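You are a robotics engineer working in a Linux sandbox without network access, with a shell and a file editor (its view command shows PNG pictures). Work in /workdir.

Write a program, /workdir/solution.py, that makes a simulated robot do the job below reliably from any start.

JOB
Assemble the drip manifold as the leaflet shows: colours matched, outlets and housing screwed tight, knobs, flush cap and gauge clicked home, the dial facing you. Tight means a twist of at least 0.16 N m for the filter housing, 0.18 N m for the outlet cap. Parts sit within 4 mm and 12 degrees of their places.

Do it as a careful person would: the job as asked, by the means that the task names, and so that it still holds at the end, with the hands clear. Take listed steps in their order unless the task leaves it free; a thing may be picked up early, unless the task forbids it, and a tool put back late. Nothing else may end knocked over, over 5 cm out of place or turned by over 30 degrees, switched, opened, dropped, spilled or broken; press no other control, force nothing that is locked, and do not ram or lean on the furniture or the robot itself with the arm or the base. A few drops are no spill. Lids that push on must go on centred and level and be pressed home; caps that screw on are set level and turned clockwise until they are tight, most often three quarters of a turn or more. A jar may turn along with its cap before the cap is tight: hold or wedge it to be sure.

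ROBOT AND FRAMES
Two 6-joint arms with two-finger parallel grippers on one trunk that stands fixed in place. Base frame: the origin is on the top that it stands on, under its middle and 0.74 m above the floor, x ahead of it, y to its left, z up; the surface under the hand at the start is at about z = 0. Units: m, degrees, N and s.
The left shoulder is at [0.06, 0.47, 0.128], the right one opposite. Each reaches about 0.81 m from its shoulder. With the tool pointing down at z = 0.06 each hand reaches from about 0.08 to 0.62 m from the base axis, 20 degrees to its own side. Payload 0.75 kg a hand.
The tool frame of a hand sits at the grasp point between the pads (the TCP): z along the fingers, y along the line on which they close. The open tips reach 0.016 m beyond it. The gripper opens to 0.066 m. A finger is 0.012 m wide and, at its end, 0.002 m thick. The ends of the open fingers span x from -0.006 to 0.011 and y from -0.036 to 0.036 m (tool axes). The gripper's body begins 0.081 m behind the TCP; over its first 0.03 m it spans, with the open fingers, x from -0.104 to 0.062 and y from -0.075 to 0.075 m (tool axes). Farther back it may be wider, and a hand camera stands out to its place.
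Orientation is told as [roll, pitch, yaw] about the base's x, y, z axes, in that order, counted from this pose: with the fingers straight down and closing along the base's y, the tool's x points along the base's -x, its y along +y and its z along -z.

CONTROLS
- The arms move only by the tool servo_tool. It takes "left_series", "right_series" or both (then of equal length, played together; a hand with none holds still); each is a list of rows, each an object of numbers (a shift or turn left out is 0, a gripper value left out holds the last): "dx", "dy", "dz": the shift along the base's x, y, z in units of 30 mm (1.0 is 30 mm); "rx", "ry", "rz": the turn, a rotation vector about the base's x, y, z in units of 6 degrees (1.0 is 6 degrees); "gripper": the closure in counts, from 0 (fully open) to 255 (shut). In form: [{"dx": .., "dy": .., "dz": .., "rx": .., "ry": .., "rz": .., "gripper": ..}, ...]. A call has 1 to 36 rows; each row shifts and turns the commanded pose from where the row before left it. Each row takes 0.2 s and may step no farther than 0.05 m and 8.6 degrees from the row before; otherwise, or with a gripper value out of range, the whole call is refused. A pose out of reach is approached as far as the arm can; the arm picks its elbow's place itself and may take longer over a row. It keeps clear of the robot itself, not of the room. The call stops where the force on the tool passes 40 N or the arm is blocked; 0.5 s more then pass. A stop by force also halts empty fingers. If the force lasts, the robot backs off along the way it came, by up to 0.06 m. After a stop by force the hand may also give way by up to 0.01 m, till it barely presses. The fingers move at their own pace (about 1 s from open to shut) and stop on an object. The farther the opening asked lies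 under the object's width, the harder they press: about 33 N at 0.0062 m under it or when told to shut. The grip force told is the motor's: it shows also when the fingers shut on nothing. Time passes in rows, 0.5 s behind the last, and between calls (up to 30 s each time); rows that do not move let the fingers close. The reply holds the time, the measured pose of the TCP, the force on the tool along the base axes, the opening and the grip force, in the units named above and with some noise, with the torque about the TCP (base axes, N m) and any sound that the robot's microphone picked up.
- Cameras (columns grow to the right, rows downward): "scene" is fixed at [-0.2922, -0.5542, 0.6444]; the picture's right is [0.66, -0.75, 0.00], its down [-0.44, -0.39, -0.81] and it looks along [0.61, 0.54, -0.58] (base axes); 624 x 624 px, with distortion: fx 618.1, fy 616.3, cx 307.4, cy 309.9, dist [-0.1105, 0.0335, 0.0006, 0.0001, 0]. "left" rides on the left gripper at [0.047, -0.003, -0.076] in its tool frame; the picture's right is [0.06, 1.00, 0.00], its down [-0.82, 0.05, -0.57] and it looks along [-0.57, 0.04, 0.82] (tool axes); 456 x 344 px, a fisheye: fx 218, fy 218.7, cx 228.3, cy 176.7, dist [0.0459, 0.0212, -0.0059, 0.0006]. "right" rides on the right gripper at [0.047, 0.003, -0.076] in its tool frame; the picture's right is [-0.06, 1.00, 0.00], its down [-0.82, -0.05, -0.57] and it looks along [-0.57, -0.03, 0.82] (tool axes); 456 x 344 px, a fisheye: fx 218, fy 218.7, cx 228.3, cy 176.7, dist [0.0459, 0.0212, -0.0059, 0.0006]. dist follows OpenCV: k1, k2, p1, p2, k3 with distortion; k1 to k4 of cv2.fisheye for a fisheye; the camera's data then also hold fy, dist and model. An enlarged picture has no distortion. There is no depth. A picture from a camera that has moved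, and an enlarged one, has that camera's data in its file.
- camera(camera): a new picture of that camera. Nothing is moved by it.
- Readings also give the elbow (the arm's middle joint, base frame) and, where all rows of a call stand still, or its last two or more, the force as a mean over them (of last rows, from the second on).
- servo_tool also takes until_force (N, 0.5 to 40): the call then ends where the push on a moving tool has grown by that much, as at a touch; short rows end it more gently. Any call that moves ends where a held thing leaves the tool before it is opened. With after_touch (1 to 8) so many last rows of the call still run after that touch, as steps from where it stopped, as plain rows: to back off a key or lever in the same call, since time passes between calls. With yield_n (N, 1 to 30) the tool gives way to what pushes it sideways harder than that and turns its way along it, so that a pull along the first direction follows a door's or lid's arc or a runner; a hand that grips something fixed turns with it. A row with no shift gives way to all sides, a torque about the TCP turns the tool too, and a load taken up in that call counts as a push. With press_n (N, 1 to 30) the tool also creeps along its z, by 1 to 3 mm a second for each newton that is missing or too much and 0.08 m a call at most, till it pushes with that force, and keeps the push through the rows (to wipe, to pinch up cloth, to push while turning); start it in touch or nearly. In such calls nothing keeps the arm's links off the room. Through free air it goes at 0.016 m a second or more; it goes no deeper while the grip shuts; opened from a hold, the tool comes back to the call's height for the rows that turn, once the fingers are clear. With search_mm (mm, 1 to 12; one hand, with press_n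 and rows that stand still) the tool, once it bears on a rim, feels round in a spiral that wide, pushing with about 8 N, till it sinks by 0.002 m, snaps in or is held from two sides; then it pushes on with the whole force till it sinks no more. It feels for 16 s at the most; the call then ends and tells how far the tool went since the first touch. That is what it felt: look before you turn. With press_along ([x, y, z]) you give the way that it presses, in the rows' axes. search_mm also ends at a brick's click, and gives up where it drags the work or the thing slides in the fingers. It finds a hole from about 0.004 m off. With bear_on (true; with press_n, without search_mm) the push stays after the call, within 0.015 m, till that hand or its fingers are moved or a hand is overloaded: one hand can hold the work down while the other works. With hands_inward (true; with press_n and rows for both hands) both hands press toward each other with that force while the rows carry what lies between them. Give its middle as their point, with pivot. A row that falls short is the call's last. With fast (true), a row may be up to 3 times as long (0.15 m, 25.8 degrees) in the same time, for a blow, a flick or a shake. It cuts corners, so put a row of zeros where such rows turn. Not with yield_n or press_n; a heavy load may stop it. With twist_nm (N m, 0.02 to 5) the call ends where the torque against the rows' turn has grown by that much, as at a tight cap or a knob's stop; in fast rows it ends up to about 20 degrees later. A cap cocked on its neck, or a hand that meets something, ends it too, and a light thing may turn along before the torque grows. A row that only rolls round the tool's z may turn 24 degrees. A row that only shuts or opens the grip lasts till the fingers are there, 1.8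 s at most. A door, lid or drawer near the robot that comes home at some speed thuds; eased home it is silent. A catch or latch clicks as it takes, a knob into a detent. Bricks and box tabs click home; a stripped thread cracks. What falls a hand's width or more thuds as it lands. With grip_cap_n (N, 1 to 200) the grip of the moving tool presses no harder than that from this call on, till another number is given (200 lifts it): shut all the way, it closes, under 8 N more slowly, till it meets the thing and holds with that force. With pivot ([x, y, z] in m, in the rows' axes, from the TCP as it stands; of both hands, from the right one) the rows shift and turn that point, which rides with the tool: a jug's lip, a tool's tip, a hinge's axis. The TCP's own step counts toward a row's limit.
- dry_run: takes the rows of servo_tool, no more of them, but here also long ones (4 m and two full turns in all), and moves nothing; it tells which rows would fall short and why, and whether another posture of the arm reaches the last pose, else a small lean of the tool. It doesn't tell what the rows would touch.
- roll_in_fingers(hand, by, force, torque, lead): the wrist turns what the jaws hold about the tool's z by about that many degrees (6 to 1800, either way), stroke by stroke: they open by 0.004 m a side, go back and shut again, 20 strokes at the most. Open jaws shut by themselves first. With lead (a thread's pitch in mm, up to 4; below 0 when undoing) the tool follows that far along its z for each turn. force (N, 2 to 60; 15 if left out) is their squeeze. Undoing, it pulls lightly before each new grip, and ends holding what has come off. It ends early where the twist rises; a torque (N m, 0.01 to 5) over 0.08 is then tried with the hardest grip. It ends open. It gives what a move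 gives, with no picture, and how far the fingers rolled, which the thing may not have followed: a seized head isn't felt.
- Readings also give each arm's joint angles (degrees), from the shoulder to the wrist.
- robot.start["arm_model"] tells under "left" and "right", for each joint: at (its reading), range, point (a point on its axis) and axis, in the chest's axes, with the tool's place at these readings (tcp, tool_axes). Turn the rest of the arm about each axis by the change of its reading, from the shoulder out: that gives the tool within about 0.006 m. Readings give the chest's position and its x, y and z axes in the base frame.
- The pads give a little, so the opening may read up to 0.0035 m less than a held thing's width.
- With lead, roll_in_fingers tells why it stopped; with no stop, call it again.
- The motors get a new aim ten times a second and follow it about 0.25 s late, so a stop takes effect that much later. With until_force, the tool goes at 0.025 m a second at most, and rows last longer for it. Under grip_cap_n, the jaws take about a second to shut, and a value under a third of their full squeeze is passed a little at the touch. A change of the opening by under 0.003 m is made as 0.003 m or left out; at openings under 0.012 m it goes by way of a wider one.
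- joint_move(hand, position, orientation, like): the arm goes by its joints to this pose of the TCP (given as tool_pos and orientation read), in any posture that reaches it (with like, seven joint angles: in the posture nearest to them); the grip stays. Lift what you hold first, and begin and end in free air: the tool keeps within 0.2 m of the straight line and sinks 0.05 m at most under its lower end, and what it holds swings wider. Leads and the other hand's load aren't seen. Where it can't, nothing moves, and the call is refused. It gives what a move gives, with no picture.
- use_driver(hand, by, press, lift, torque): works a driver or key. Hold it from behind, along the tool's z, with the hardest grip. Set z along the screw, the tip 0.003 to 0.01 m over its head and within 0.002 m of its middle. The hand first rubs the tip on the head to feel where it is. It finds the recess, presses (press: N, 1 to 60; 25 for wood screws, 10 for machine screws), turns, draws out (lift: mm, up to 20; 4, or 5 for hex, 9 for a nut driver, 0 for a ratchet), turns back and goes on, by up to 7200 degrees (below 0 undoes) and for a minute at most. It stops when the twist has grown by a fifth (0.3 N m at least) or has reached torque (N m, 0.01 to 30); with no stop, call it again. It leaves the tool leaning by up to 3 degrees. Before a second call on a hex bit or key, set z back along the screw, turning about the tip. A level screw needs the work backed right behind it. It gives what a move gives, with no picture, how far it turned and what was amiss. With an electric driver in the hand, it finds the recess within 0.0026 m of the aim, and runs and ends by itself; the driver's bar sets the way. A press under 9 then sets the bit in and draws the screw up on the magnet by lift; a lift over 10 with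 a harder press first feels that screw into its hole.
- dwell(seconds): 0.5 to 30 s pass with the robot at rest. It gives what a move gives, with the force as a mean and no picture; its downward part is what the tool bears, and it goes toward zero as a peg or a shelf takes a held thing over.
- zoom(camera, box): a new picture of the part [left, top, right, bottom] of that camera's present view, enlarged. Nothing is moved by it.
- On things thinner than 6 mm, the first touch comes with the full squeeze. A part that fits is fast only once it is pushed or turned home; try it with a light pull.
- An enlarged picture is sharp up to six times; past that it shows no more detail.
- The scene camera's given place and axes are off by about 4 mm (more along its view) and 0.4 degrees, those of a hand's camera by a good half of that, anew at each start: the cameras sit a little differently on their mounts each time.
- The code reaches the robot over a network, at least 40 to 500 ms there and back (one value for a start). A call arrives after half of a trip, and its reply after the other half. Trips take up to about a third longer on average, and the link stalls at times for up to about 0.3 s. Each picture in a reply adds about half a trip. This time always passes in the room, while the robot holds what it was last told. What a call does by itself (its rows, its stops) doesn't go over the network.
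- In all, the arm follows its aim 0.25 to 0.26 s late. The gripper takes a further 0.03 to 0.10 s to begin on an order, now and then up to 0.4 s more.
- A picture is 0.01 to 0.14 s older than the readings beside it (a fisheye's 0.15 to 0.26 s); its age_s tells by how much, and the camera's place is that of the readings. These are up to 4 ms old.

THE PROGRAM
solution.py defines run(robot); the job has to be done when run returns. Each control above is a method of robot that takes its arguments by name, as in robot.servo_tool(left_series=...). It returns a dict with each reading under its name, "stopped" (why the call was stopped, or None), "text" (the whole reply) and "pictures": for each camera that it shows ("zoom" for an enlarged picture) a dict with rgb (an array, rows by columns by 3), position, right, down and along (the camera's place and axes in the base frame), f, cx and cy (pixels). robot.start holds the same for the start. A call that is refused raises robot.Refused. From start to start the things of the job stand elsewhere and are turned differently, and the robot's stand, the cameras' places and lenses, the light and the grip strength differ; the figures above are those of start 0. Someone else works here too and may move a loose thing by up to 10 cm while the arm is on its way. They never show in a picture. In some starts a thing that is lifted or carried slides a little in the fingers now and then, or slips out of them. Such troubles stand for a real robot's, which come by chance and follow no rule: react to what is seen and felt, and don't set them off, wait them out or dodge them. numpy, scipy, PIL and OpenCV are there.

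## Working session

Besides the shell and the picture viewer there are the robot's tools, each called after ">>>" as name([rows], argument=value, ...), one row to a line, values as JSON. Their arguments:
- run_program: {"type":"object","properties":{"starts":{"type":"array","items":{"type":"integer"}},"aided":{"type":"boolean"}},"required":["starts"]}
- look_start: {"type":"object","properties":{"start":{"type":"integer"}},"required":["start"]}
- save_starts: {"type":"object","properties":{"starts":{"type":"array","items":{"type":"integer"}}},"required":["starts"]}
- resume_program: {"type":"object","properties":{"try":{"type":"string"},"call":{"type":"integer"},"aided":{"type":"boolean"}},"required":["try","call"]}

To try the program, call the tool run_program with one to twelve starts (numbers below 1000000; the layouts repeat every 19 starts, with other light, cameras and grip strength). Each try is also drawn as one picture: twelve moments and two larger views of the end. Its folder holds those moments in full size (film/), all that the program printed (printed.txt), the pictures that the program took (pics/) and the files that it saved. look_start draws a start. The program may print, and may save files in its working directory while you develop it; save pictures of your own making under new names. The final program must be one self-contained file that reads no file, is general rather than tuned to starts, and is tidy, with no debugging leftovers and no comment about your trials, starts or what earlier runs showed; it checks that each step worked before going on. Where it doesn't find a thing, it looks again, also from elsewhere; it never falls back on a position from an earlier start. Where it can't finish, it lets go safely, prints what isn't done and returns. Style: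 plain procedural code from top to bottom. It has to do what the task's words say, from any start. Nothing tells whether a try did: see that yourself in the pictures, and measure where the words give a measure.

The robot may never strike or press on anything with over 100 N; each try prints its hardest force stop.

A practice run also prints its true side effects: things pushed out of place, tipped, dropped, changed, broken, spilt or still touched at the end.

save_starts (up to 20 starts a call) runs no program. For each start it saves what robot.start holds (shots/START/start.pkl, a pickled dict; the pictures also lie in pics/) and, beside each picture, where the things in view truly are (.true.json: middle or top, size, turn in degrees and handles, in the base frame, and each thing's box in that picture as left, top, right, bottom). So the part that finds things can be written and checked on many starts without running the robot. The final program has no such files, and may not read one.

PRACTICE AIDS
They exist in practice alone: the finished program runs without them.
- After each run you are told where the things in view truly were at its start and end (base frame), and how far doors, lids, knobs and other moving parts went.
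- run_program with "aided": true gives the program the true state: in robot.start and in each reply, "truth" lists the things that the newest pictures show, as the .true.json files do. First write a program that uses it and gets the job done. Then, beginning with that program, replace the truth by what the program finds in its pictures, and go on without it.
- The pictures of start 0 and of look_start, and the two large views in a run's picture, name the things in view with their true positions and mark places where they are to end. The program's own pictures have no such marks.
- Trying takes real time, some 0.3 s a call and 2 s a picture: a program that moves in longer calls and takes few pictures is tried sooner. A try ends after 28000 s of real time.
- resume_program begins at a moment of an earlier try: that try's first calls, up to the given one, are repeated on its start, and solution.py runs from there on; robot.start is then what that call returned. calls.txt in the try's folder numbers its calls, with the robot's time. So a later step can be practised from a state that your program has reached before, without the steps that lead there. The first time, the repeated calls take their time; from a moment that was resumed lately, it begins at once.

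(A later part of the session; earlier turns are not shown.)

```bash
cd /workdir; cat src/s2_vision.py src/s4_arm.py
```

```text
# ---------------------------------------------------------------- cameras

def project(pic, points):
    """Pixels of points that are given in the camera's frame."""
    points = np.asarray(points, float)
    if pic.get('model') == 'fisheye':
        off_axis = norm(points[..., :2], axis=-1) + 1e-12
        angle = np.arctan2(off_axis, points[..., 2])
        scale = angle * np.polyval([*pic['dist'][::-1], 1], angle ** 2) / off_axis
    else:
        scale = 1 / np.maximum(points[..., 2], 1e-4)
    return points[..., :2] * scale[..., None] * (pic['f'], pic.get('fy', pic['f'])) + (pic['cx'], pic['cy'])


def rays(pic, pixels):
    """Unit rays through pixels, in the camera's frame."""
    flat = (np.asarray(pixels, float) - (pic['cx'], pic['cy'])) / (pic['f'], pic.get('fy', pic['f']))
    if pic.get('model') != 'fisheye':
        return unit(np.concatenate([flat, np.ones_like(flat[..., :1])], -1))
    angle = bent = norm(flat, axis=-1, keepdims=True) + 1e-12
    for _ in range(8):
        angle = bent / np.polyval([*pic['dist'][::-1], 1], angle ** 2)
    return np.concatenate([flat / bent * np.sin(angle), np.cos(angle)], -1)


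def pixels_of(pic, points):
    return project(pic, carry(inv(pic['pose']), points))


def at_height(pic, pixels, z):
    """Where the rays through pixels meet a level plane."""
    eye, along = pic['pose'][:3, 3], rays(pic, pixels) @ pic['pose'][:3, :3].T
    return eye + along * ((z - eye[2]) / np.minimum(along[..., 2:], -1e-3))


def in_view(pic, pixels, margin=4):
    """Which pixels lie in the picture and beside the fingers."""
    height, width = pic['hidden'].shape
    inside = (pixels >= margin).all(-1) & (pixels < (width - margin, height - margin)).all(-1)
    u, v = np.clip(pixels.round().astype(int), 0, (width - 1, height - 1)).T
    return inside & ~pic['hidden'][v, u].T


def softened(pic, stride=1):
    """The picture, blurred for reading it at every so many pixels."""
    if stride not in pic['soft']:
        pic['soft'][stride] = cv2.GaussianBlur(pic['rgb'].astype(np.float32), (0, 0), 0.8 * stride)
    return pic['soft'][stride]


def colours_at(pic, pixels, stride=1):
    u, v = np.moveaxis(pixels.astype(np.float32), -1, 0)
    return cv2.remap(softened(pic, stride), u, v, cv2.INTER_LINEAR, borderMode=cv2.BORDER_REPLICATE)


def contrast(step, mean):
    """A step of colour as one of brightness and two of hue. Shadows hardly change the hue, so it counts for more."""
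    return step / (mean + 20) @ np.array([[1 / 3, 2.1, -1.2], [1 / 3, -2.1, -1.2], [1 / 3, 0, 2.4]], np.float32)


def along_step(found, wanted):
    """How much of a contrast is the wanted one. A slight step of brightness may be reversed by a shadow."""
    parts = found * unit(wanted)
    reversible = (abs(wanted[..., 0]) < 0.5) & (parts[..., 0] < 0)
    return parts.sum(-1) - 1.7 * parts[..., 0] * reversible


# ---------------------------------------------------------------- shapes and their edges

# A solid is the unit cylinder or the unit cube, mapped by its frame. Edges to be matched: t(op), b(ottom), s(ides).
Solid = namedtuple('Solid', 'round frame colour edges')


def rod(colour, radius, z0, z1, edges='', x=0, y=0):
    frame = shifted(x * MM, y * MM, (z0 + z1) / 2 * MM) @ np.diag([radius * MM, radius * MM, (z1 - z0) / 2 * MM, 1])
    return Solid(True, frame, np.array(colour, float), edges)


def box(colour, x0, x1, y0, y1, z0, z1, edges=''):
    low, high = np.array([x0, y0, z0]) * MM, np.array([x1, y1, z1]) * MM
    return Solid(False, shifted(*(low + high) / 2) @ np.diag([*(high - low) / 2, 1]), np.array(colour, float), edges)


def placed(shape, pose):
    return [solid._replace(frame=pose @ solid.frame) for solid in shape]


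def cast(solids, along, up):
    """Depth, shaded colour and number of the solid that each ray from the origin meets."""
    depth, colour, which = np.full(len(along), 9.0), np.zeros((len(along), 3)), np.full(len(along), -1)
    for number, solid in enumerate(solids):
        middle = solid.frame[:3, 3]
        beyond = middle @ middle - (solid.frame[:3, :3] ** 2).sum()
        near = np.flatnonzero(along @ middle > np.sqrt(beyond)) if beyond > 0 else np.arange(len(along))
        if not len(near):
            continue
        back = inv(solid.frame)
        eye, ray = back[:3, 3], along[near] @ back[:3, :3].T + 1e-12
        enter, leave = (-np.sign(ray) - eye) / ray, (np.sign(ray) - eye) / ray
        if solid.round:
            a, b = (ray[:, :2] ** 2).sum(1), ray[:, :2] @ eye[:2]
            square = b * b - a * (eye[:2] @ eye[:2] - 1)
            root = np.sqrt(np.maximum(square, 0))
            enter[:, 0] = enter[:, 1] = np.where(square > 0, (-b - root) / a, 9)
            leave[:, 0] = leave[:, 1] = (root - b) / a
        face, far = enter.argmax(1), enter.max(1)
        hit = (far < leave.min(1)) & (far > 0) & (far < depth[near])
        near, far, ray, face = near[hit], far[hit], ray[hit], face[hit]
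        normal = -np.sign(ray) * np.eye(3)[face]
        if solid.round:
            normal[face < 2, :2] = (eye + ray * far[:, None])[face < 2, :2]
        depth[near], which[near] = far, number
        colour[near] = solid.colour * (0.72 + 0.28 * unit(normal @ back[:3, :3]) @ up)[:, None]
    return depth, colour, which


def outline(solid, per_radian):
    """Points along a solid's edges as seen from the origin, and the edges' directions, on the unit solid."""
    counts = norm(solid.frame[:3, :3], axis=0) * per_radian / max(norm(solid.frame[:3, 3]), 0.05)
    points, tangents, lines = [np.zeros((0, 3))], [np.zeros((0, 3))], []
    for z, name in ((1, 't'), (-1, 'b')):
        if name in solid.edges and solid.round:
            around = np.linspace(0, 2 * np.pi, int(np.clip(6.3 * counts[0], 10, 160)), endpoint=False)
            points.append(np.c_[np.cos(around), np.sin(around), np.full(len(around), z)])
            tangents.append(np.c_[-np.sin(around), np.cos(around), 0 * around])
        elif name in solid.edges:
            lines += [((0, -1, z), 0), ((0, 1, z), 0), ((-1, 0, z), 1), ((1, 0, z), 1)]
    if 's' in solid.edges and solid.round:
        eye = inv(solid.frame)[:2, 3]
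        if norm(eye) > 1.2:
            sides = heading(eye) + np.arccos(1 / norm(eye)) * np.array([-1, 1])
            lines += [((np.cos(side), np.sin(side), 0), 2) for side in sides]
    elif 's' in solid.edges:
        lines += [((x, y, 0), 2) for x in (-1, 1) for y in (-1, 1)]
    for middle, axis in lines:
        count = int(np.clip(2 * counts[axis], 2, 120))
        tangents.append(np.tile(np.eye(3)[axis], (count, 1)))
        points.append(middle + tangents[-1] * ((np.arange(count)[:, None] + 0.5) / count * 2 - 1))
    return np.vstack(points), np.vstack(tangents)


def normals_of(pic, points, tangents):
    along = unit(project(pic, points + 1e-4 * unit(tangents)) - project(pic, points))
    return np.c_[-along[:, 1], along[:, 0]]


def visible_edges(pic, shape, pose, backdrop, spacing=4):
    """The edges that the picture should show: points in the shape's frame, normals in the picture, colour steps."""
    to_camera = inv(pic['pose'])
    solids = placed(shape, to_camera @ pose)
    outlines = [outline(solid, pic['f'] / spacing) for solid in solids]
    owner = np.concatenate([np.full(len(points), number) for number, (points, _) in enumerate(outlines)])
    points = np.vstack([carry(solid.frame, points) for solid, (points, _) in zip(solids, outlines)])
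    tangents = np.vstack([tangents @ solid.frame[:3, :3].T for solid, (_, tangents) in zip(solids, outlines)])
    keep = (points[:, 2] > 0.02) & in_view(pic, project(pic, points))
    points, tangents, owner = points[keep], tangents[keep], owner[keep]
    pixels, normals = project(pic, points), normals_of(pic, points, tangents)
    beside = rays(pic, np.vstack([pixels + normals * off for off in (0.7, -0.7, 2.2, -2.2)]))
    depth, colour, which = cast(solids + placed(backdrop, to_camera), beside, to_camera[:3, 2])
    depth, colour, which = depth.reshape(4, -1), colour.reshape(4, -1, 3), which.reshape(4, -1)
    steps = contrast(colour[0] - colour[1], colour[:2].mean(0))
    keep = (which[:2] == owner).any(0) & (which[:2] == which[2:]).all(0) & (which >= 0).all(0)
    keep &= (depth[:2].min(0) > norm(points, axis=1) * (1 - 14 / pic['f']) - MM) & (norm(steps, axis=1) > 0.12)
    return Record(points=carry(inv(to_camera @ pose), points[keep]), normals=normals[keep], steps=steps[keep])


def seek_edges(pic, pixels, edges, reach):
    """How far along its normal each edge is found, and how clearly."""
    stride = int(np.ceil(reach / 8))
    offsets = np.arange(-np.ceil(reach / stride) - 2, np.ceil(reach / stride) + 3) * stride
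    grid = pixels[:, None] + edges.normals[:, None] * offsets[:, None]
    sideways = edges.normals[:, None, ::-1] * (1.2, -1.2) * stride
    profile = sum(colours_at(pic, grid + side * sideways, stride) for side in (-1, 0, 1)) / 3
    slope = contrast(profile[:, 2:] - profile[:, :-2], profile[:, 1:-1])
    clarity = along_step(slope, edges.steps[:, None])
    rise = clarity * (profile[:, 1:-1].mean(2) + 20)
    clarity = clarity * np.clip(clarity / (norm(slope, axis=2) + 1e-6), 0, 1) ** 2
    peak = (rise[:, 1:-1] >= rise[:, 2:]) & (rise[:, 1:-1] > rise[:, :-2])
    clarity = np.where(peak, np.minimum(clarity[:, 1:-1], 0.6 * norm(edges.steps, axis=1)[:, None]), 0)
    rows, best = np.arange(len(pixels)), (clarity * np.exp(-0.7 * (offsets[2:-2] / reach) ** 2)).argmax(1)
    before, top, after = rise[rows, best], rise[rows, best + 1], rise[rows, best + 2]
    between = np.clip(0.5 * (before - after) / np.minimum(before - 2 * top + after, -1e-6), -0.5, 0.5)
    return offsets[2:-2][best] + between * stride, np.clip((clarity[rows, best] - 0.025) / 0.1, 0, 1)


def fit_shape(pic, shape, pose, backdrop, doubt, reaches=(8, 6, 4, 3), guess=None):
    """Moves a pose, within its covariance (of a twist in its own frame), until the edges lie on the picture's."""
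    twist = np.zeros(6) if guess is None else to_twist(inv(pose) @ guess)
    prior, to_camera = inv(doubt), inv(pic['pose'])
    for turn, reach in enumerate(reaches):
        if turn % 2 == 0:
            edges = visible_edges(pic, shape, pose @ from_twist(twist), backdrop)
        if len(edges.points) < 10:
            return Record(pose=pose, twist=np.zeros(6), doubt=doubt, match=0.0, count=0, middle=np.zeros(3))
        pixels = pixels_of(pic, carry(pose @ from_twist(twist), edges.points))
        offsets, clarity = seek_edges(pic, pixels, edges, reach)
        found = pixels + edges.normals * offsets[:, None]
        for width in reach * np.array([1, 0.6, 0.4, 0.3]):
            frame = to_camera @ pose @ from_twist(twist)
            points = carry(frame, edges.points)
            pixels = project(pic, points)
            miss = ((found - pixels) * edges.normals).sum(1)
            slopes = np.stack([((project(pic, points + 1e-5 * axis) - pixels) * edges.normals).sum(1) / 1e-5
                               for axis in frame[:3, :3].T], 1)
            slopes = np.c_[slopes, np.cross(edges.points, slopes)]
            weights = clarity / (1 + (miss / width) ** 2) ** 2 / 4
            knowledge = slopes.T @ (slopes * weights[:, None]) + prior
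            step = np.linalg.solve(knowledge, slopes.T @ (weights * miss) - prior @ twist)
            twist = to_twist(from_twist(twist) @ from_twist(step))
    matched = (clarity > 0.05) & (abs(miss) < max(1.5, 0.4 * reach))
    DEV.overlay(pic, pixels, matched)  #D
    return Record(pose=pose @ from_twist(twist), twist=twist, doubt=inv(knowledge), match=matched.mean(),
                           count=int(matched.sum()), middle=edges.points.mean(0))


def best_shift(pic, shape, pose, backdrop, reach, stride=2):
    """The shift in the picture, up to reach pixels, at which a shape's edges match best, and how well they do."""
    edges = visible_edges(pic, shape, pose, backdrop, 2 * stride)
    if len(edges.points) < 10:
        return np.zeros(2), 0.0
    image = softened(pic, stride)
    slopes = np.dstack([contrast(cv2.Sobel(image, -1, *order), image) for order in ((1, 0), (0, 1))]) * (stride / 4)
    count = int(reach / stride)
    span = count * stride
    slopes = np.pad(slopes, ((span, span), (span, span), (0, 0)))
    pixels = pixels_of(pic, carry(pose, edges.points)).round().astype(int)
    some = np.linspace(0, len(pixels) - 1, min(len(pixels), 250)).astype(int)
    score = 0
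    for (u, v), normal, step in zip(pixels[some], edges.normals[some], edges.steps[some]):
        window = slopes[v:v + 2 * span + 1:stride, u:u + 2 * span + 1:stride]
        rise = along_step(window[..., :3] * normal[0] + window[..., 3:] * normal[1], step)
        score = score + np.clip(rise, 0, 0.25) * (rise ** 2 / (np.einsum('ijk,ijk->ij', window, window) + 1e-9)) ** 2
    row, column = np.unravel_index(score.argmax(), score.shape)
    return (np.array([column, row]) - count) * stride, score.max() / len(some)


def find_shape(pic, shape, pose, backdrop, doubt):
    """Fits a shape, after a search for it that is as wide as its covariance calls for."""
    points = visible_edges(pic, shape, pose, backdrop).points
    guess, reaches = pose, (6, 4, 3, 3)
    if len(points) >= 10:
        lever = np.c_[np.eye(3), np.cross(np.eye(3), points.mean(0)).T]
        distance = norm(carry(pose, points.mean(0)) - pic['pose'][:3, 3])
        blur = np.sqrt(np.trace(lever @ doubt @ lever.T) / 2) * pic['f'] / distance
        if blur > 2.5:
            shift, _ = best_shift(pic, shape, pose, backdrop, min(4 * blur, 90), 2 if blur < 14 else 3)
            pixel = pixels_of(pic, carry(pose, points)).mean(0)
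            guess = pic['pose'] @ aligning(rays(pic, pixel), rays(pic, pixel + shift)) @ inv(pic['pose']) @ pose
            reaches = (12, 8, 6, 5, 4, 3)
    return fit_shape(pic, shape, pose, backdrop, doubt, reaches, guess)


def spread(shifts, turns, frame=np.eye(4)):
    """A twist's covariance, from standard deviations (mm, degrees) along the axes of a frame and about them."""
    lever = np.kron(np.eye(2), frame[:3, :3])
    lever[:3, 3:] = np.cross(frame[:3, 3], frame[:3, :3].T).T
    lever = lever * np.r_[np.broadcast_to(shifts, 3) * MM, np.broadcast_to(turns, 3) * DEG]
    return lever @ lever.T


# ---------------------------------------------------------------- the arms

GIVE = np.array([0.45, 0.455, 0.4, 1.3, 0.8, 2.5]) * DEG         # how far each joint trails its command, per N m
PLAY = GIVE * [[-0.25, -2.5, -1.7, -0.11, -0.33, -0.04], [0.3, 1.7, 1.4, 0.11, 0.35, 0.04]]      # by friction alone
LOWEST = np.array([-170, -80, 20, -150, 18, -168]) * DEG         # joint angles as joints_for counts them
HIGHEST = np.array([170, 76, 160, 150, 118, 168]) * DEG
STILL = [{}]


def tool_reading(reply, hand):
    pose = shifted(*reply[hand + '_tool_pos'])
    pose[:3, :3] = Rotation.from_euler('xyz', reply[hand + '_orientation'], degrees=True).as_matrix() * (-1, 1, -1)
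    return pose


def camera_reading(pic):
    pose = shifted(*pic['position'])
    pose[:3, :3] = Rotation.from_matrix(np.array([pic['right'], pic['down'], pic['along']]).T).as_matrix()
    return pose


def new_arm(start, hand):
    model, lens = start['arm_model'][hand], dict(start['pictures'][hand])
    shoulder, elbow, wrist = (np.array(model['point'][joint]) for joint in (1, 3, 5))
    lens['size'] = lens.pop('rgb').shape[1::-1]
    return Record(
        hand=hand, side=np.sign(shoulder[1]), shoulder=shoulder + start['chest position'], lens=lens,
        lengths=(norm(elbow - shoulder), norm(wrist - elbow), norm(model['tcp'] - wrist)),
        mount=inv(tool_reading(start, hand)) @ camera_reading(lens), errors=3 + 21 * HANDS.index(hand),
        held=None, grasp=np.eye(4), width=0.055, gain=np.ones(3))


def pose_for(arm, joints):
    upper, fore, hand = arm.lengths
    elbow = shifted(*arm.shoulder) @ turned(z=joints[0]) @ turned(y=joints[1]) @ shifted(z=upper)
    wrist = elbow @ turned(y=joints[2]) @ shifted(z=fore)
    return wrist @ turned(z=joints[3]) @ turned(y=joints[4]) @ turned(z=joints[5]) @ shifted(z=hand)


def joints_for(arm, pose):
    """Waist, shoulder, elbow, forearm roll, wrist pitch and wrist roll. Out of reach, the elbow is straight."""
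    upper, fore, hand = arm.lengths
    wrist = pose[:3, 3] - hand * pose[:3, 2] - arm.shoulder
    elbow = np.arccos(np.clip((wrist @ wrist - upper ** 2 - fore ** 2) / (2 * upper * fore), -1, 1))
    shoulder = np.arctan2(norm(wrist[:2]), wrist[2]) - np.arctan2(fore * np.sin(elbow), upper + fore * np.cos(elbow))
    rest = (inv(turned(z=heading(wrist)) @ turned(y=shoulder + elbow)) @ pose)[:3, :3]
    return np.array([heading(wrist), shoulder, elbow, heading(rest[:, 2]), np.arccos(np.clip(rest[2, 2], -1, 1)),
                     np.arctan2(rest[2, 1], -rest[2, 0])])


def leeway(arm, pose):
    """How far the joints are from their limits. Below zero, the pose is out of reach."""
    joints = joints_for(arm, pose)
    return min((joints - LOWEST).min(), (HIGHEST - joints).min())


# The readings are off. A Kalman filter holds the manifold's x, y and yaw and, for each arm, the offsets of its joints
# (6), of its base (3), of its camera (6) and a rest that changes as the arm moves (6).
ARM_DOUBT = np.r_[np.array([1, 0.6, 0.8, 2.5, 2, 3]) * DEG, 0.7 * MM, 0.7 * MM, 3 * MM,
                  np.full(3, 2.2 * MM), np.full(3, 0.25 * DEG), np.full(3, 0.6 * MM), np.full(3, 0.15 * DEG)]


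def true_tool(arm, reading, errors):
    own = errors[arm.errors:]
    return shifted(*own[6:9]) @ pose_for(arm, joints_for(arm, reading) + own[:6]) @ from_twist(own[15:21])


def true_mount(arm, errors):
    return arm.mount @ from_twist(errors[arm.errors + 9:arm.errors + 15])


def true_board(errors):
    return shifted(*errors[:2]) @ turned(z=errors[2])


def tool_pose(job, arm):
    return true_tool(arm, tool_reading(job.reply, arm.hand), job.errors)


def reading_for(job, arm, pose):
    own = job.errors[arm.errors:]
    return pose_for(arm, joints_for(arm, shifted(*-own[6:9]) @ pose @ inv(from_twist(own[15:21]))) - own[:6])


def note_reply(job, reply):
    """Keeps the newest readings. The passing part of an arm's error fades with the way that it has gone."""
    for arm in job.arms:
        way = difference(tool_reading(reply, arm.hand), tool_reading(job.reply, arm.hand))
        fade = np.ones(len(job.errors))
        passing = slice(arm.errors + 15, arm.errors + 21)
        fade[passing] = np.exp(-norm(way[:3]) / 0.15 - norm(way[3:]) / 1.0)
        job.errors *= fade
        job.doubt *= np.outer(fade, fade)
        job.doubt[passing, passing] += np.diag((1 - fade[passing] ** 2) * ARM_DOUBT[15:] ** 2)
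    job.reply = reply


def row_of(step):
    return dict(zip(('dx', 'dy', 'dz', 'rx', 'ry', 'rz'), map(float, np.r_[step[:3] / 0.03, step[3:] / (6 * DEG)])))


def against_sag(arm, joints):
    """The pose to command so that the arm's own weight leaves the joints at these angles."""
    outward = pose_for(arm, joints)[:2, 2] @ (np.cos(joints[0]), np.sin(joints[0]))
    elbow = 0.47 * np.sin(joints[1] + joints[2]) + 0.3 * outward
    return pose_for(arm, joints - np.array([0, 0.84 * np.sin(joints[1]) + elbow, elbow, 0, 0, 0]) * DEG)


def rows_through(arm, commands, stride=0.045, turn=8.4):
    """Rows that lead the joints' commands from the first set of angles through the others."""
    rows, poses = [], [against_sag(arm, command) for command in commands]
    for here, there in zip(poses, poses[1:]):
        step = difference(there, here)
        count = int(np.ceil(max(norm(step[:3]) / stride, norm(step[3:]) / (turn * DEG), 1e-6)))
        rows += [row_of(step / count)] * count
    return rows


def servo(job, arm, rows, **options):
    """Plays rows. Returns why the call stopped, if it did."""
    for first in range(0, len(rows), 36):
        try:
            note_reply(job, job.robot.servo_tool(**{arm.hand + '_series': rows[first:first + 36]}, **options))
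        except job.robot.Refused as refusal:
            raise Trouble('a move was refused: %s' % refusal)
        job.heard += job.reply.get('heard', '')
        if job.reply['stopped'] or job.reply.get('heard'):  #D
            DEV.log('   reply:', job.reply['stopped'], '| heard', job.reply.get('heard'))  #D
        if arm.held and 'left the tool' in (job.reply['stopped'] or ''):
            raise Trouble('the %s left the fingers' % arm.held.kind)
        if job.reply['stopped']:
            break
    return job.reply['stopped']


def joints_at(job, arm, pose):
    return joints_for(arm, reading_for(job, arm, pose))


def joint_state(job, arm):
    """The joints' angles and, reckoned from the motors' torque, how far their commands lead them."""
    joints = joints_for(arm, tool_reading(job.reply, arm.hand))
    wrists = [pose_for(arm, joints + step) @ shifted(z=-arm.lengths[2]) for step in np.eye(7, 6, -1) * 1e-6]
    slopes = np.array([difference(wrist, wrists[0]) for wrist in wrists[1:]]) / 1e-6
    force = job.reply.get(arm.hand + '_mean force', job.reply[arm.hand + '_ft_force'])
    lead = -GIVE * (slopes @ np.r_[force, job.reply[arm.hand + '_wrist_torque']])
    return joints, 0.4 * lead + 0.6 * np.clip(lead, *PLAY)


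def commands_for(job, arm, path):
    """The present command, and those that take the joints along a path in spite of their friction."""
    here, lead = joint_state(job, arm)
    commands = [here + lead]
    for there in path:
        here, lead = there, np.clip(lead + 6 * (there - here), *PLAY)
        commands.append(there + lead)
    return commands


def follow(job, arm, poses, stride=0.045, **options):
    commands = commands_for(job, arm, [joints_at(job, arm, pose) for pose in poses])
    return servo(job, arm, rows_through(arm, commands, stride) + STILL, **options)


def relax(job, arm):
    """Takes the command back to where the arm is, so that it presses no more."""
    joints, lead = joint_state(job, arm)
    servo(job, arm, rows_through(arm, [joints + lead, joints]))
```

```bash
cd /workdir; cat src/s5_sight.py src/s6_find.py
```

```text
# ---------------------------------------------------------------- looking

# A finger as the hulls of its blade and its knuckle: z, half its width, and its inner and outer face (mm).
FINGER = [[(17, 6.8, -0.7, 3.5), (-40, 19.5, 1, 24), (-62, 19.5, 3, 24)],
          [(-34, 15, 4, 33), (-40, 21, 4, 35), (-52, 22, 4, 35), (-90, 16, 4, 38)]]


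def finger_hulls(opening):
    return [np.array([(x * width, side * (opening / 2 / MM + face), z) for z, width, *faces in hull
                      for face in faces for x in (-1, 1)]) * MM for hull in FINGER for side in (-1, 1)]


def place_picture(job, arm, pic):
    """Gives a picture its camera's best known pose and marks what the fingers hide."""
    mount = true_mount(arm, job.errors)
    pic['tool'] = true_tool(arm, pic['reading'], job.errors)
    pic['pose'] = pic['tool'] @ mount
    hidden = np.zeros(pic['rgb'].shape[:2], np.uint8)
    for hull in finger_hulls(pic['opening']):
        points = carry(inv(mount), np.vstack([(hull[:, None] * share + hull * (1 - share)).reshape(-1, 3)
                                              for share in (0.25, 0.5)]))
        corners = np.clip(project(pic, points[points[:, 2] > 0.004]), -3000, 3000).astype(np.int32)
        cv2.fillConvexPoly(hidden, cv2.convexHull(corners), 1)
    if pic.get('model') == 'fisheye':
        rows, columns = np.indices(hidden.shape)
        hidden[np.hypot(columns - pic['cx'], rows - pic['cy']) > 0.545 * hidden.shape[1]] = 1
    pic['hidden'] = cv2.dilate(hidden, np.ones((5, 5), np.uint8)) > 0


def take_picture(job, arm, middle=None, radius=None):
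    """The hand camera's whole view, or an enlarged part that holds a ball."""
    if middle is None:
        pic = dict(job.robot.camera(camera=arm.hand)['pictures'][arm.hand])
    else:
        seen = carry(inv(tool_pose(job, arm) @ true_mount(arm, job.errors)), middle)
        half = np.clip(arm.lens['f'] * np.arctan(radius / norm(seen)), 38, 170)
        centre = np.clip(project(arm.lens, seen), half, np.array(arm.lens['size']) - half)
        pic = dict(job.robot.zoom(camera=arm.hand, box=np.r_[centre - half, centre + half].tolist())['pictures']['zoom'])
        pic.update(cx=pic['cx'] - 0.5, cy=pic['cy'] - 0.5)
    pic.update(reading=camera_reading(pic) @ inv(arm.mount), opening=job.reply[arm.hand + '_opening'], soft={})
    place_picture(job, arm, pic)
    return pic


def whole_shape(job, thing):
    """A thing's solids, with those of whatever sits in it."""
    return thing.shape + [solid for part in job.things if part.base is thing for solid in placed(part.shape, part.pose)]


def backdrop_for(job, but):
    """The solids of everything known, except one thing and whatever sits in it."""
    others = [thing for thing in job.things + [job.board] if but not in (thing, thing.base)]
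    return GROUND + [solid for thing in others for solid in placed(thing.shape, pose_of(job, thing))]


def pose_of(job, thing):
    """Things that are held, or that sit in something, ride with what carries them."""
    if thing is job.board:
        return true_board(job.errors)
    if thing.arm:
        return tool_pose(job, thing.arm) @ thing.pose
    return pose_of(job, thing.base) @ thing.pose if thing.base else thing.pose


def sight_board(job, arm, pic, least=22):
    """Corrects the filter by the manifold's edges in a picture. Tells whether enough of them were found."""
    def seen(errors):
        return inv(true_tool(arm, pic['reading'], errors) @ true_mount(arm, errors)) @ true_board(errors)

    back = inv(seen(job.errors))
    slopes = np.array([to_twist(back @ seen(job.errors + step)) for step in np.eye(len(job.errors)) * 1e-6]).T / 1e-6
    doubt = slopes @ job.doubt @ slopes.T
    fit = find_shape(pic, whole_shape(job, job.board), true_board(job.errors), backdrop_for(job, job.board), doubt)
    surprise = np.sqrt(fit.twist @ inv(doubt) @ fit.twist)
    DEV.log('board', arm.hand, 'match', fit.match, fit.count, 'surprise', surprise, 'move', (carry(fit.pose, fit.middle) - carry(true_board(job.errors), fit.middle)) / MM, fit.twist[3:] / DEG)  #D
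    if fit.match < 0.45 or fit.count < least or surprise > min(fit.count / 5, 9):
        return False
    gain = job.doubt @ slopes.T @ inv(doubt)
    for _ in range(3):
        job.errors = job.errors + gain @ to_twist(inv(pic['pose'] @ seen(job.errors)) @ fit.pose)
    job.doubt = job.doubt - gain @ (doubt - fit.doubt) @ gain.T
    passing = slice(arm.errors + 15, arm.errors + 21)
    job.doubt[passing, passing] += np.diag(ARM_DOUBT[15:] ** 2) / 10
    place_picture(job, arm, pic)
    return True


def allow_for_sliding(job, shift=0.0015, turn=0.25 * DEG):
    """The manifold is loose, so it may have moved a little whenever it was touched."""
    job.doubt[:3, :3] += np.diag([shift, shift, turn]) ** 2


def sight_board_again(job, arm, pic):
    """Finds the manifold in a whole picture, also if it has been pushed, unless the fingers hide nearly all of it."""
    if len(visible_edges(pic, job.board.shape, true_board(job.errors), backdrop_for(job, job.board)).points) < 50:
        return
    for shift in (0, 0.008, 0.03):
        allow_for_sliding(job, shift, 3 * shift)
        if sight_board(job, arm, pic, 45 if shift else 22):
            return
    job.lost = True
    raise Trouble('the manifold is not where it was')



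# ---------------------------------------------------------------- finding things

PALETTE = dict(COLOURS, table=TABLE, board=BOARD, wood=WOOD, brass=BRASS, white=WHITE, clear=CLEAR)
SORTS = list(PALETTE) + ['black', 'unseen']


def chroma(colours):
    logs = np.log(np.asarray(colours, np.float32) + 8)
    return logs[..., ::2] - logs[..., 1:2]


def sorts_of(colours):
    """The number, in SORTS, of each colour."""
    sorts = ((chroma(colours)[..., None, :] - chroma(list(PALETTE.values()))) ** 2).sum(-1).argmin(-1)
    return np.where(np.max(colours, -1) < 58, SORTS.index('black'), sorts)


def over_table(points):
    return (abs(points[..., 1]) < 0.56) & (points[..., 0] > -0.08) & (points[..., 0] < 0.68)


def sort_pixels(arm, pic):
    """Sorts a picture's pixels by colour. The table's colour makes up for the light and the camera's cast."""
    if 'sorts' not in pic:
        pixels = np.argwhere(~pic['hidden'][::6, ::6])[:, ::-1] * 6
        colours = softened(pic)[pixels[:, 1], pixels[:, 0]][over_table(at_height(pic, pixels, 0))]
        tones = chroma(colours)
        greenish = (norm(tones - chroma(TABLE / arm.gain), axis=1) < 0.15) & (colours[:, 1] > 60)
        if greenish.sum() > 200:
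            arm.gain = TABLE / np.median(colours[greenish], axis=0)
        pic['sorts'] = np.where(pic['hidden'], SORTS.index('unseen'), sorts_of(softened(pic) * arm.gain))
    return pic['sorts']


def vivid(arm, pic):
    """For each of the four colours, the pixels of its hue, even where white print thins it."""
    sort_pixels(arm, pic)
    tones, hues = chroma(softened(pic) * arm.gain), unit(chroma(list(COLOURS.values())))
    return (unit(tones) @ hues.T > 0.92) & ((norm(tones, axis=2) > 0.3) & ~pic['hidden'])[..., None]


AKIN = np.eye(len(SORTS))
for one, other in (('white', 'clear'), ('white', 'board'), ('brass', 'wood'), ('orange', 'wood'), ('blue', 'clear'),
                   ('green', 'black'), ('blue', 'black'), ('red', 'black'), ('clear', 'white'), ('wood', 'board'),
                   ('red', 'wood'), ('red', 'orange'), ('wood', 'orange'), ('wood', 'brass'), ('table', 'white')):
    AKIN[SORTS.index(one), SORTS.index(other)] = 0.6
CUBE = np.array([(x, y, z) for x in (-1, 1) for y in (-1, 1) for z in (-1, 1)])


def likeness(pic, shape, pose):
    """How well the sorted pixels agree with a shape at a pose, and how much of the shape is in view."""
    solids = placed(shape, inv(pic['pose']) @ pose)
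    corners = np.vstack([carry(solid.frame, CUBE) for solid in solids])
    if corners[:, 2].min() < 0.01:
        return 0.0, 0.0
    corners = np.clip(project(pic, corners), -200, 650)
    low, size = corners.min(0), np.ptp(corners, axis=0) + 1
    low, size = low - 0.12 * size.min(), size + 0.24 * size.min()
    pixels = low + size * np.indices((30, 30)).reshape(2, -1).T / 29
    seen = in_view(pic, pixels, 0)
    if seen.sum() < 50:
        return 0.0, 0.0
    which = cast(solids, rays(pic, pixels), np.zeros(3))[2]
    inside = which[seen] >= 0
    if inside.sum() < 10:
        return 0.0, 0.0
    u, v = np.minimum(pixels[seen].round().astype(int), np.array(pic['sorts'].shape[::-1]) - 1).T
    found, wanted = pic['sorts'][v, u], sorts_of([solid.colour for solid in shape])
    agreeing = AKIN[wanted[which[seen]], found][inside].sum()
    stray = (found[~inside, None] == wanted[wanted != SORTS.index('table')]).any(1).sum()
    return agreeing / (inside.sum() + stray), inside.sum() / (which >= 0).sum()


def resting(shape, pose):
    """The pose, raised or lowered until the shape just touches the table."""
    lows = [solid.frame[2, 3] - abs(solid.frame[2, 2]) - (norm if solid.round else np.sum)(abs(solid.frame[2, :2]))
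            for solid in placed(shape, pose)]
    return shifted(z=-min(lows)) @ pose


# For each kind of thing: the colours that it is sought by, and the tilts in which it can rest, the usual one first.
KINDS = {'knob': (['white'], (0, 90)), 'insert': (list(COLOURS), (0, 75, 180)), 'cap': (['black'], (0, 90)),
         'screen': (['white', 'clear'], (0, 90)), 'housing': (['clear', 'white'], (96, 0)),
         'flush cap': (['brass'], (0, 90)), 'gauge': (['brass', 'white'], (-90,)), 'marker': (list(COLOURS), (90,)),
         'stand': (['wood'], (0,)), 'rack': (['wood'], (0,))}
ROUND = ('knob', 'insert', 'cap', 'screen', 'housing', 'flush cap')


def new_thing(kind, colour, pose, base=None):
    """A thing's pose is told from the arm that holds it, else from the base that it sits in, else from the robot."""
    return Record(kind=kind, colour=colour, shape=part_shape(kind, colour), pose=pose, arm=None, base=base, trust=1.0,
                  moves=0)


def is_loose(thing):
    return not (thing.arm or thing.base)


def is_upright(pose):
    return pose[2, 2] > 0.9


def is_on_end(thing):
    return thing.kind in ROUND and abs(thing.pose[2, 2]) > 0.9


def middle_of(job, thing):
    points = shape_points(thing.shape)
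    return carry(pose_of(job, thing), (points.min(0) + points.max(0)) / 2)


def guesses_for(pic, sort, pixel, area):
    """Things, in each way that they can rest, whose parts of that colour would show as this patch."""
    for kind, (sought_by, tilts) in KINDS.items():
        if sort not in sought_by:
            continue
        colour = sort if sort in COLOURS else None
        shape = part_shape(kind, colour)
        own = [solid for solid in shape if AKIN[sorts_of(solid.colour), SORTS.index(sort)]]
        sizes = np.array([np.sort(norm(solid.frame[:3, :3], axis=0))[1:].prod() * 4 for solid in own])
        middle = np.average([solid.frame[:3, 3] for solid in own], axis=0, weights=sizes)
        for tilt in tilts:
            yaws = range(0, 180, 20) if sort == 'wood' else [0] if tilt in (0, 180) else range(0, 360, 30)
            poses = [resting(shape, turned(z=yaw * DEG) @ turned(y=tilt * DEG)) for yaw in yaws]
            spot = at_height(pic, pixel, carry(poses[0], middle)[2])
            if 0.12 < area * (norm(spot - pic['pose'][:3, 3]) / pic['f']) ** 2 / sizes.sum() < 2.6:
                poses = [shifted(*spot - carry(pose, middle)) @ pose for pose in poses]
                yield new_thing(kind, colour, max(poses, key=lambda pose: likeness(pic, shape, pose)[0]))


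def climb(job, pics, thing, sizes=(1, 0.5, 0.25)):
    """Slides and turns a thing on the table, in ever smaller steps, while its likeness in some pictures grows."""
    def score(pose):
        return sum(likeness(pic, thing.shape, pose)[0] for pic in pics)

    best, steps = score(thing.pose), np.vstack([np.eye(3), -np.eye(3)])
    for size in sizes:
        for x, y, yaw in (steps[steps[:, 2] == 0] if is_on_end(thing) else steps) * size * (4 * MM, 4 * MM, 10 * DEG):
            move = shifted(x, y) @ turned_about(shifted(*middle_of(job, thing)), yaw)
            for _ in range(4):
                value = score(move @ thing.pose)
                if value <= best:
                    break
                best, thing.pose = value, move @ thing.pose
    return best


def blot_out(pic, solids, margin):
    """Marks as unseen what some solids cover."""
    grid = np.indices(pic['sorts'].shape)[::-1, 1::3, 1::3]
    if 'rays' not in pic:
        pic['rays'] = rays(pic, grid.reshape(2, -1).T)
    covered = cast(placed(solids, inv(pic['pose'])), pic['rays'], np.zeros(3))[2] >= 0
    covered = cv2.resize(covered.reshape(grid.shape[1:]).astype(np.uint8), pic['sorts'].shape[::-1])
    pic['hidden'] = pic['hidden'] | (cv2.dilate(covered, np.ones((2 * margin + 1,) * 2, np.uint8)) > 0)


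def bare_table(job, arm, pic):
    """A picture's sorted pixels, with everything marked as unseen that can't be a loose thing."""
    pic = dict(pic, sorts=sort_pixels(arm, pic))
    pixels = np.moveaxis(np.indices(pic['sorts'].shape)[::-1], 0, -1)
    pic['hidden'] = cv2.dilate(pic['hidden'].astype(np.uint8), np.ones((13, 13), np.uint8)) > 0
    pic['hidden'] |= ~over_table(at_height(pic, pixels, 0.01))
    seated = [solid for thing in job.things if not is_loose(thing) for solid in placed(thing.shape, pose_of(job, thing))]
    blot_out(pic, placed(job.board.shape, true_board(job.errors)) + job.fixtures + seated, 4)
    return pic


def candidates_in(job, pic, sorts=('wood', 'brass', 'black', 'white', 'clear', *COLOURS)):
    """Things that the coloured patches of a picture may be."""
    found = []
    for sort in sorts:
        mask = ((pic['sorts'] == SORTS.index(sort)) & ~pic['hidden']).astype(np.uint8)
        _, _, stats, centres = cv2.connectedComponentsWithStats(cv2.morphologyEx(mask, cv2.MORPH_OPEN, np.ones((3, 3))))
        for area, centre in zip(stats[1:, cv2.CC_STAT_AREA], centres[1:]):
            guesses = [(likeness(pic, guess.shape, guess.pose)[0], guess) for guess in guesses_for(pic, sort, centre, area)]
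            found += [guess for value, guess in sorted(guesses, key=lambda pair: -pair[0])[:4] if value > 0.25]
    for guess in found:
        climb(job, [pic], guess)
    return found


def trust_in(job, pic, thing):
    """A thing's likeness, weighed by how closely and fully it is seen, by its size and by how usual its tilt is."""
    value, seen = likeness(pic, thing.shape, thing.pose)
    grain = norm(middle_of(job, thing) - pic['pose'][:3, 3]) / pic['f'] / MM
    usual = abs(thing.pose[2, 2] - np.cos(KINDS[thing.kind][1][0] * DEG)) < 0.3
    size = norm(np.ptp(shape_points(thing.shape), axis=0))
    if value < 0.45 or seen < 0.6:
        return 0.0
    return value + 0.12 * usual + 0.15 * np.log(size / 0.035) - 0.4 * (1 - seen) - 0.15 * max(grain - 0.5, 0)


def overlap(one, other):
    """Whether two loose things would have to be in the same space."""
    solids = placed(one.shape, one.pose), placed(other.shape, other.pose)
    cores = [np.vstack([carry(solid.frame, 0.4 * CUBE) for solid in own]) for own in solids]
    return clearance(cores[0], solids[1]) < 0 or clearance(cores[1], solids[0]) < 0


def scan(job, arm, pic):
    """Brings the list of loose things up to date with a picture."""
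    pic = bare_table(job, arm, pic)
    doubted = []
    for thing in [thing for thing in job.things if is_loose(thing)]:
        if likeness(pic, thing.shape, thing.pose)[1] > 0.6:
            again = new_thing(thing.kind, thing.colour, thing.pose)
            if climb(job, [pic], again) > 0.6 and thing.trust > max(0.7, trust_in(job, pic, again) - 0.1):
                blot_out(pic, placed(again.shape, again.pose), 2)
            else:
                doubted.append((thing, again))
    found, accepted = candidates_in(job, pic) + [again for _, again in doubted], []
    while found:
        for guess in found:
            guess.trust = trust_in(job, pic, guess)
        found = sorted([guess for guess in found if guess.trust > 0.4], key=lambda guess: guess.trust)
        if found:
            accepted.append(found.pop())
            blot_out(pic, placed(accepted[-1].shape, accepted[-1].pose), 2)
            found = [guess for guess in found if not overlap(guess, accepted[-1])]
    for thing, again in doubted:
        value, seen = likeness(pic, again.shape, again.pose)
        if value < 0.25 and seen > 0.6 and thing.kind not in ('stand', 'rack'):
            DEV.log('gone', thing.kind, thing.pose[:3, 3])  #D
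            job.things.remove(thing)
    for guess in accepted:
        take_in(job, guess)


def take_in(job, guess):
    """Adds a finding to the known things, unless a better one stands against it."""
    rivals = [thing for thing in job.things if is_loose(thing) and overlap(thing, guess)]
    if any(thing.trust > guess.trust for thing in rivals):
        return
    same = [thing for thing in rivals if (thing.kind, thing.colour) == (guess.kind, guess.colour)][:1]
    job.things = [thing for thing in job.things if thing not in rivals or thing in same]
    if same:
        unturned = is_on_end(guess) and guess.pose[:3, 2] @ same[0].pose[:3, 2] > 0.9
        same[0].pose = moved_to(same[0].pose, guess.pose[:3, 3]) if unturned else guess.pose
        same[0].trust = guess.trust
    else:
        job.things.append(guess)


def refine(job, pic, thing, shift=3.0):
    """Lays a resting thing's edges on the picture's. Tells how well they match."""
    pose = pose_of(job, thing)
    level = inv(pose) @ shifted(*middle_of(job, thing))
    doubt = spread((shift, shift, 1.5), (0.7, 0.7, 0.01 if is_on_end(thing) else 6), level)
    fit = find_shape(pic, whole_shape(job, thing), pose, backdrop_for(job, thing), doubt)
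    DEV.keep(pic)  #D
    if fit.match > 0.3:
        thing.pose = thing.pose @ from_twist(fit.twist)
    return fit.match
```

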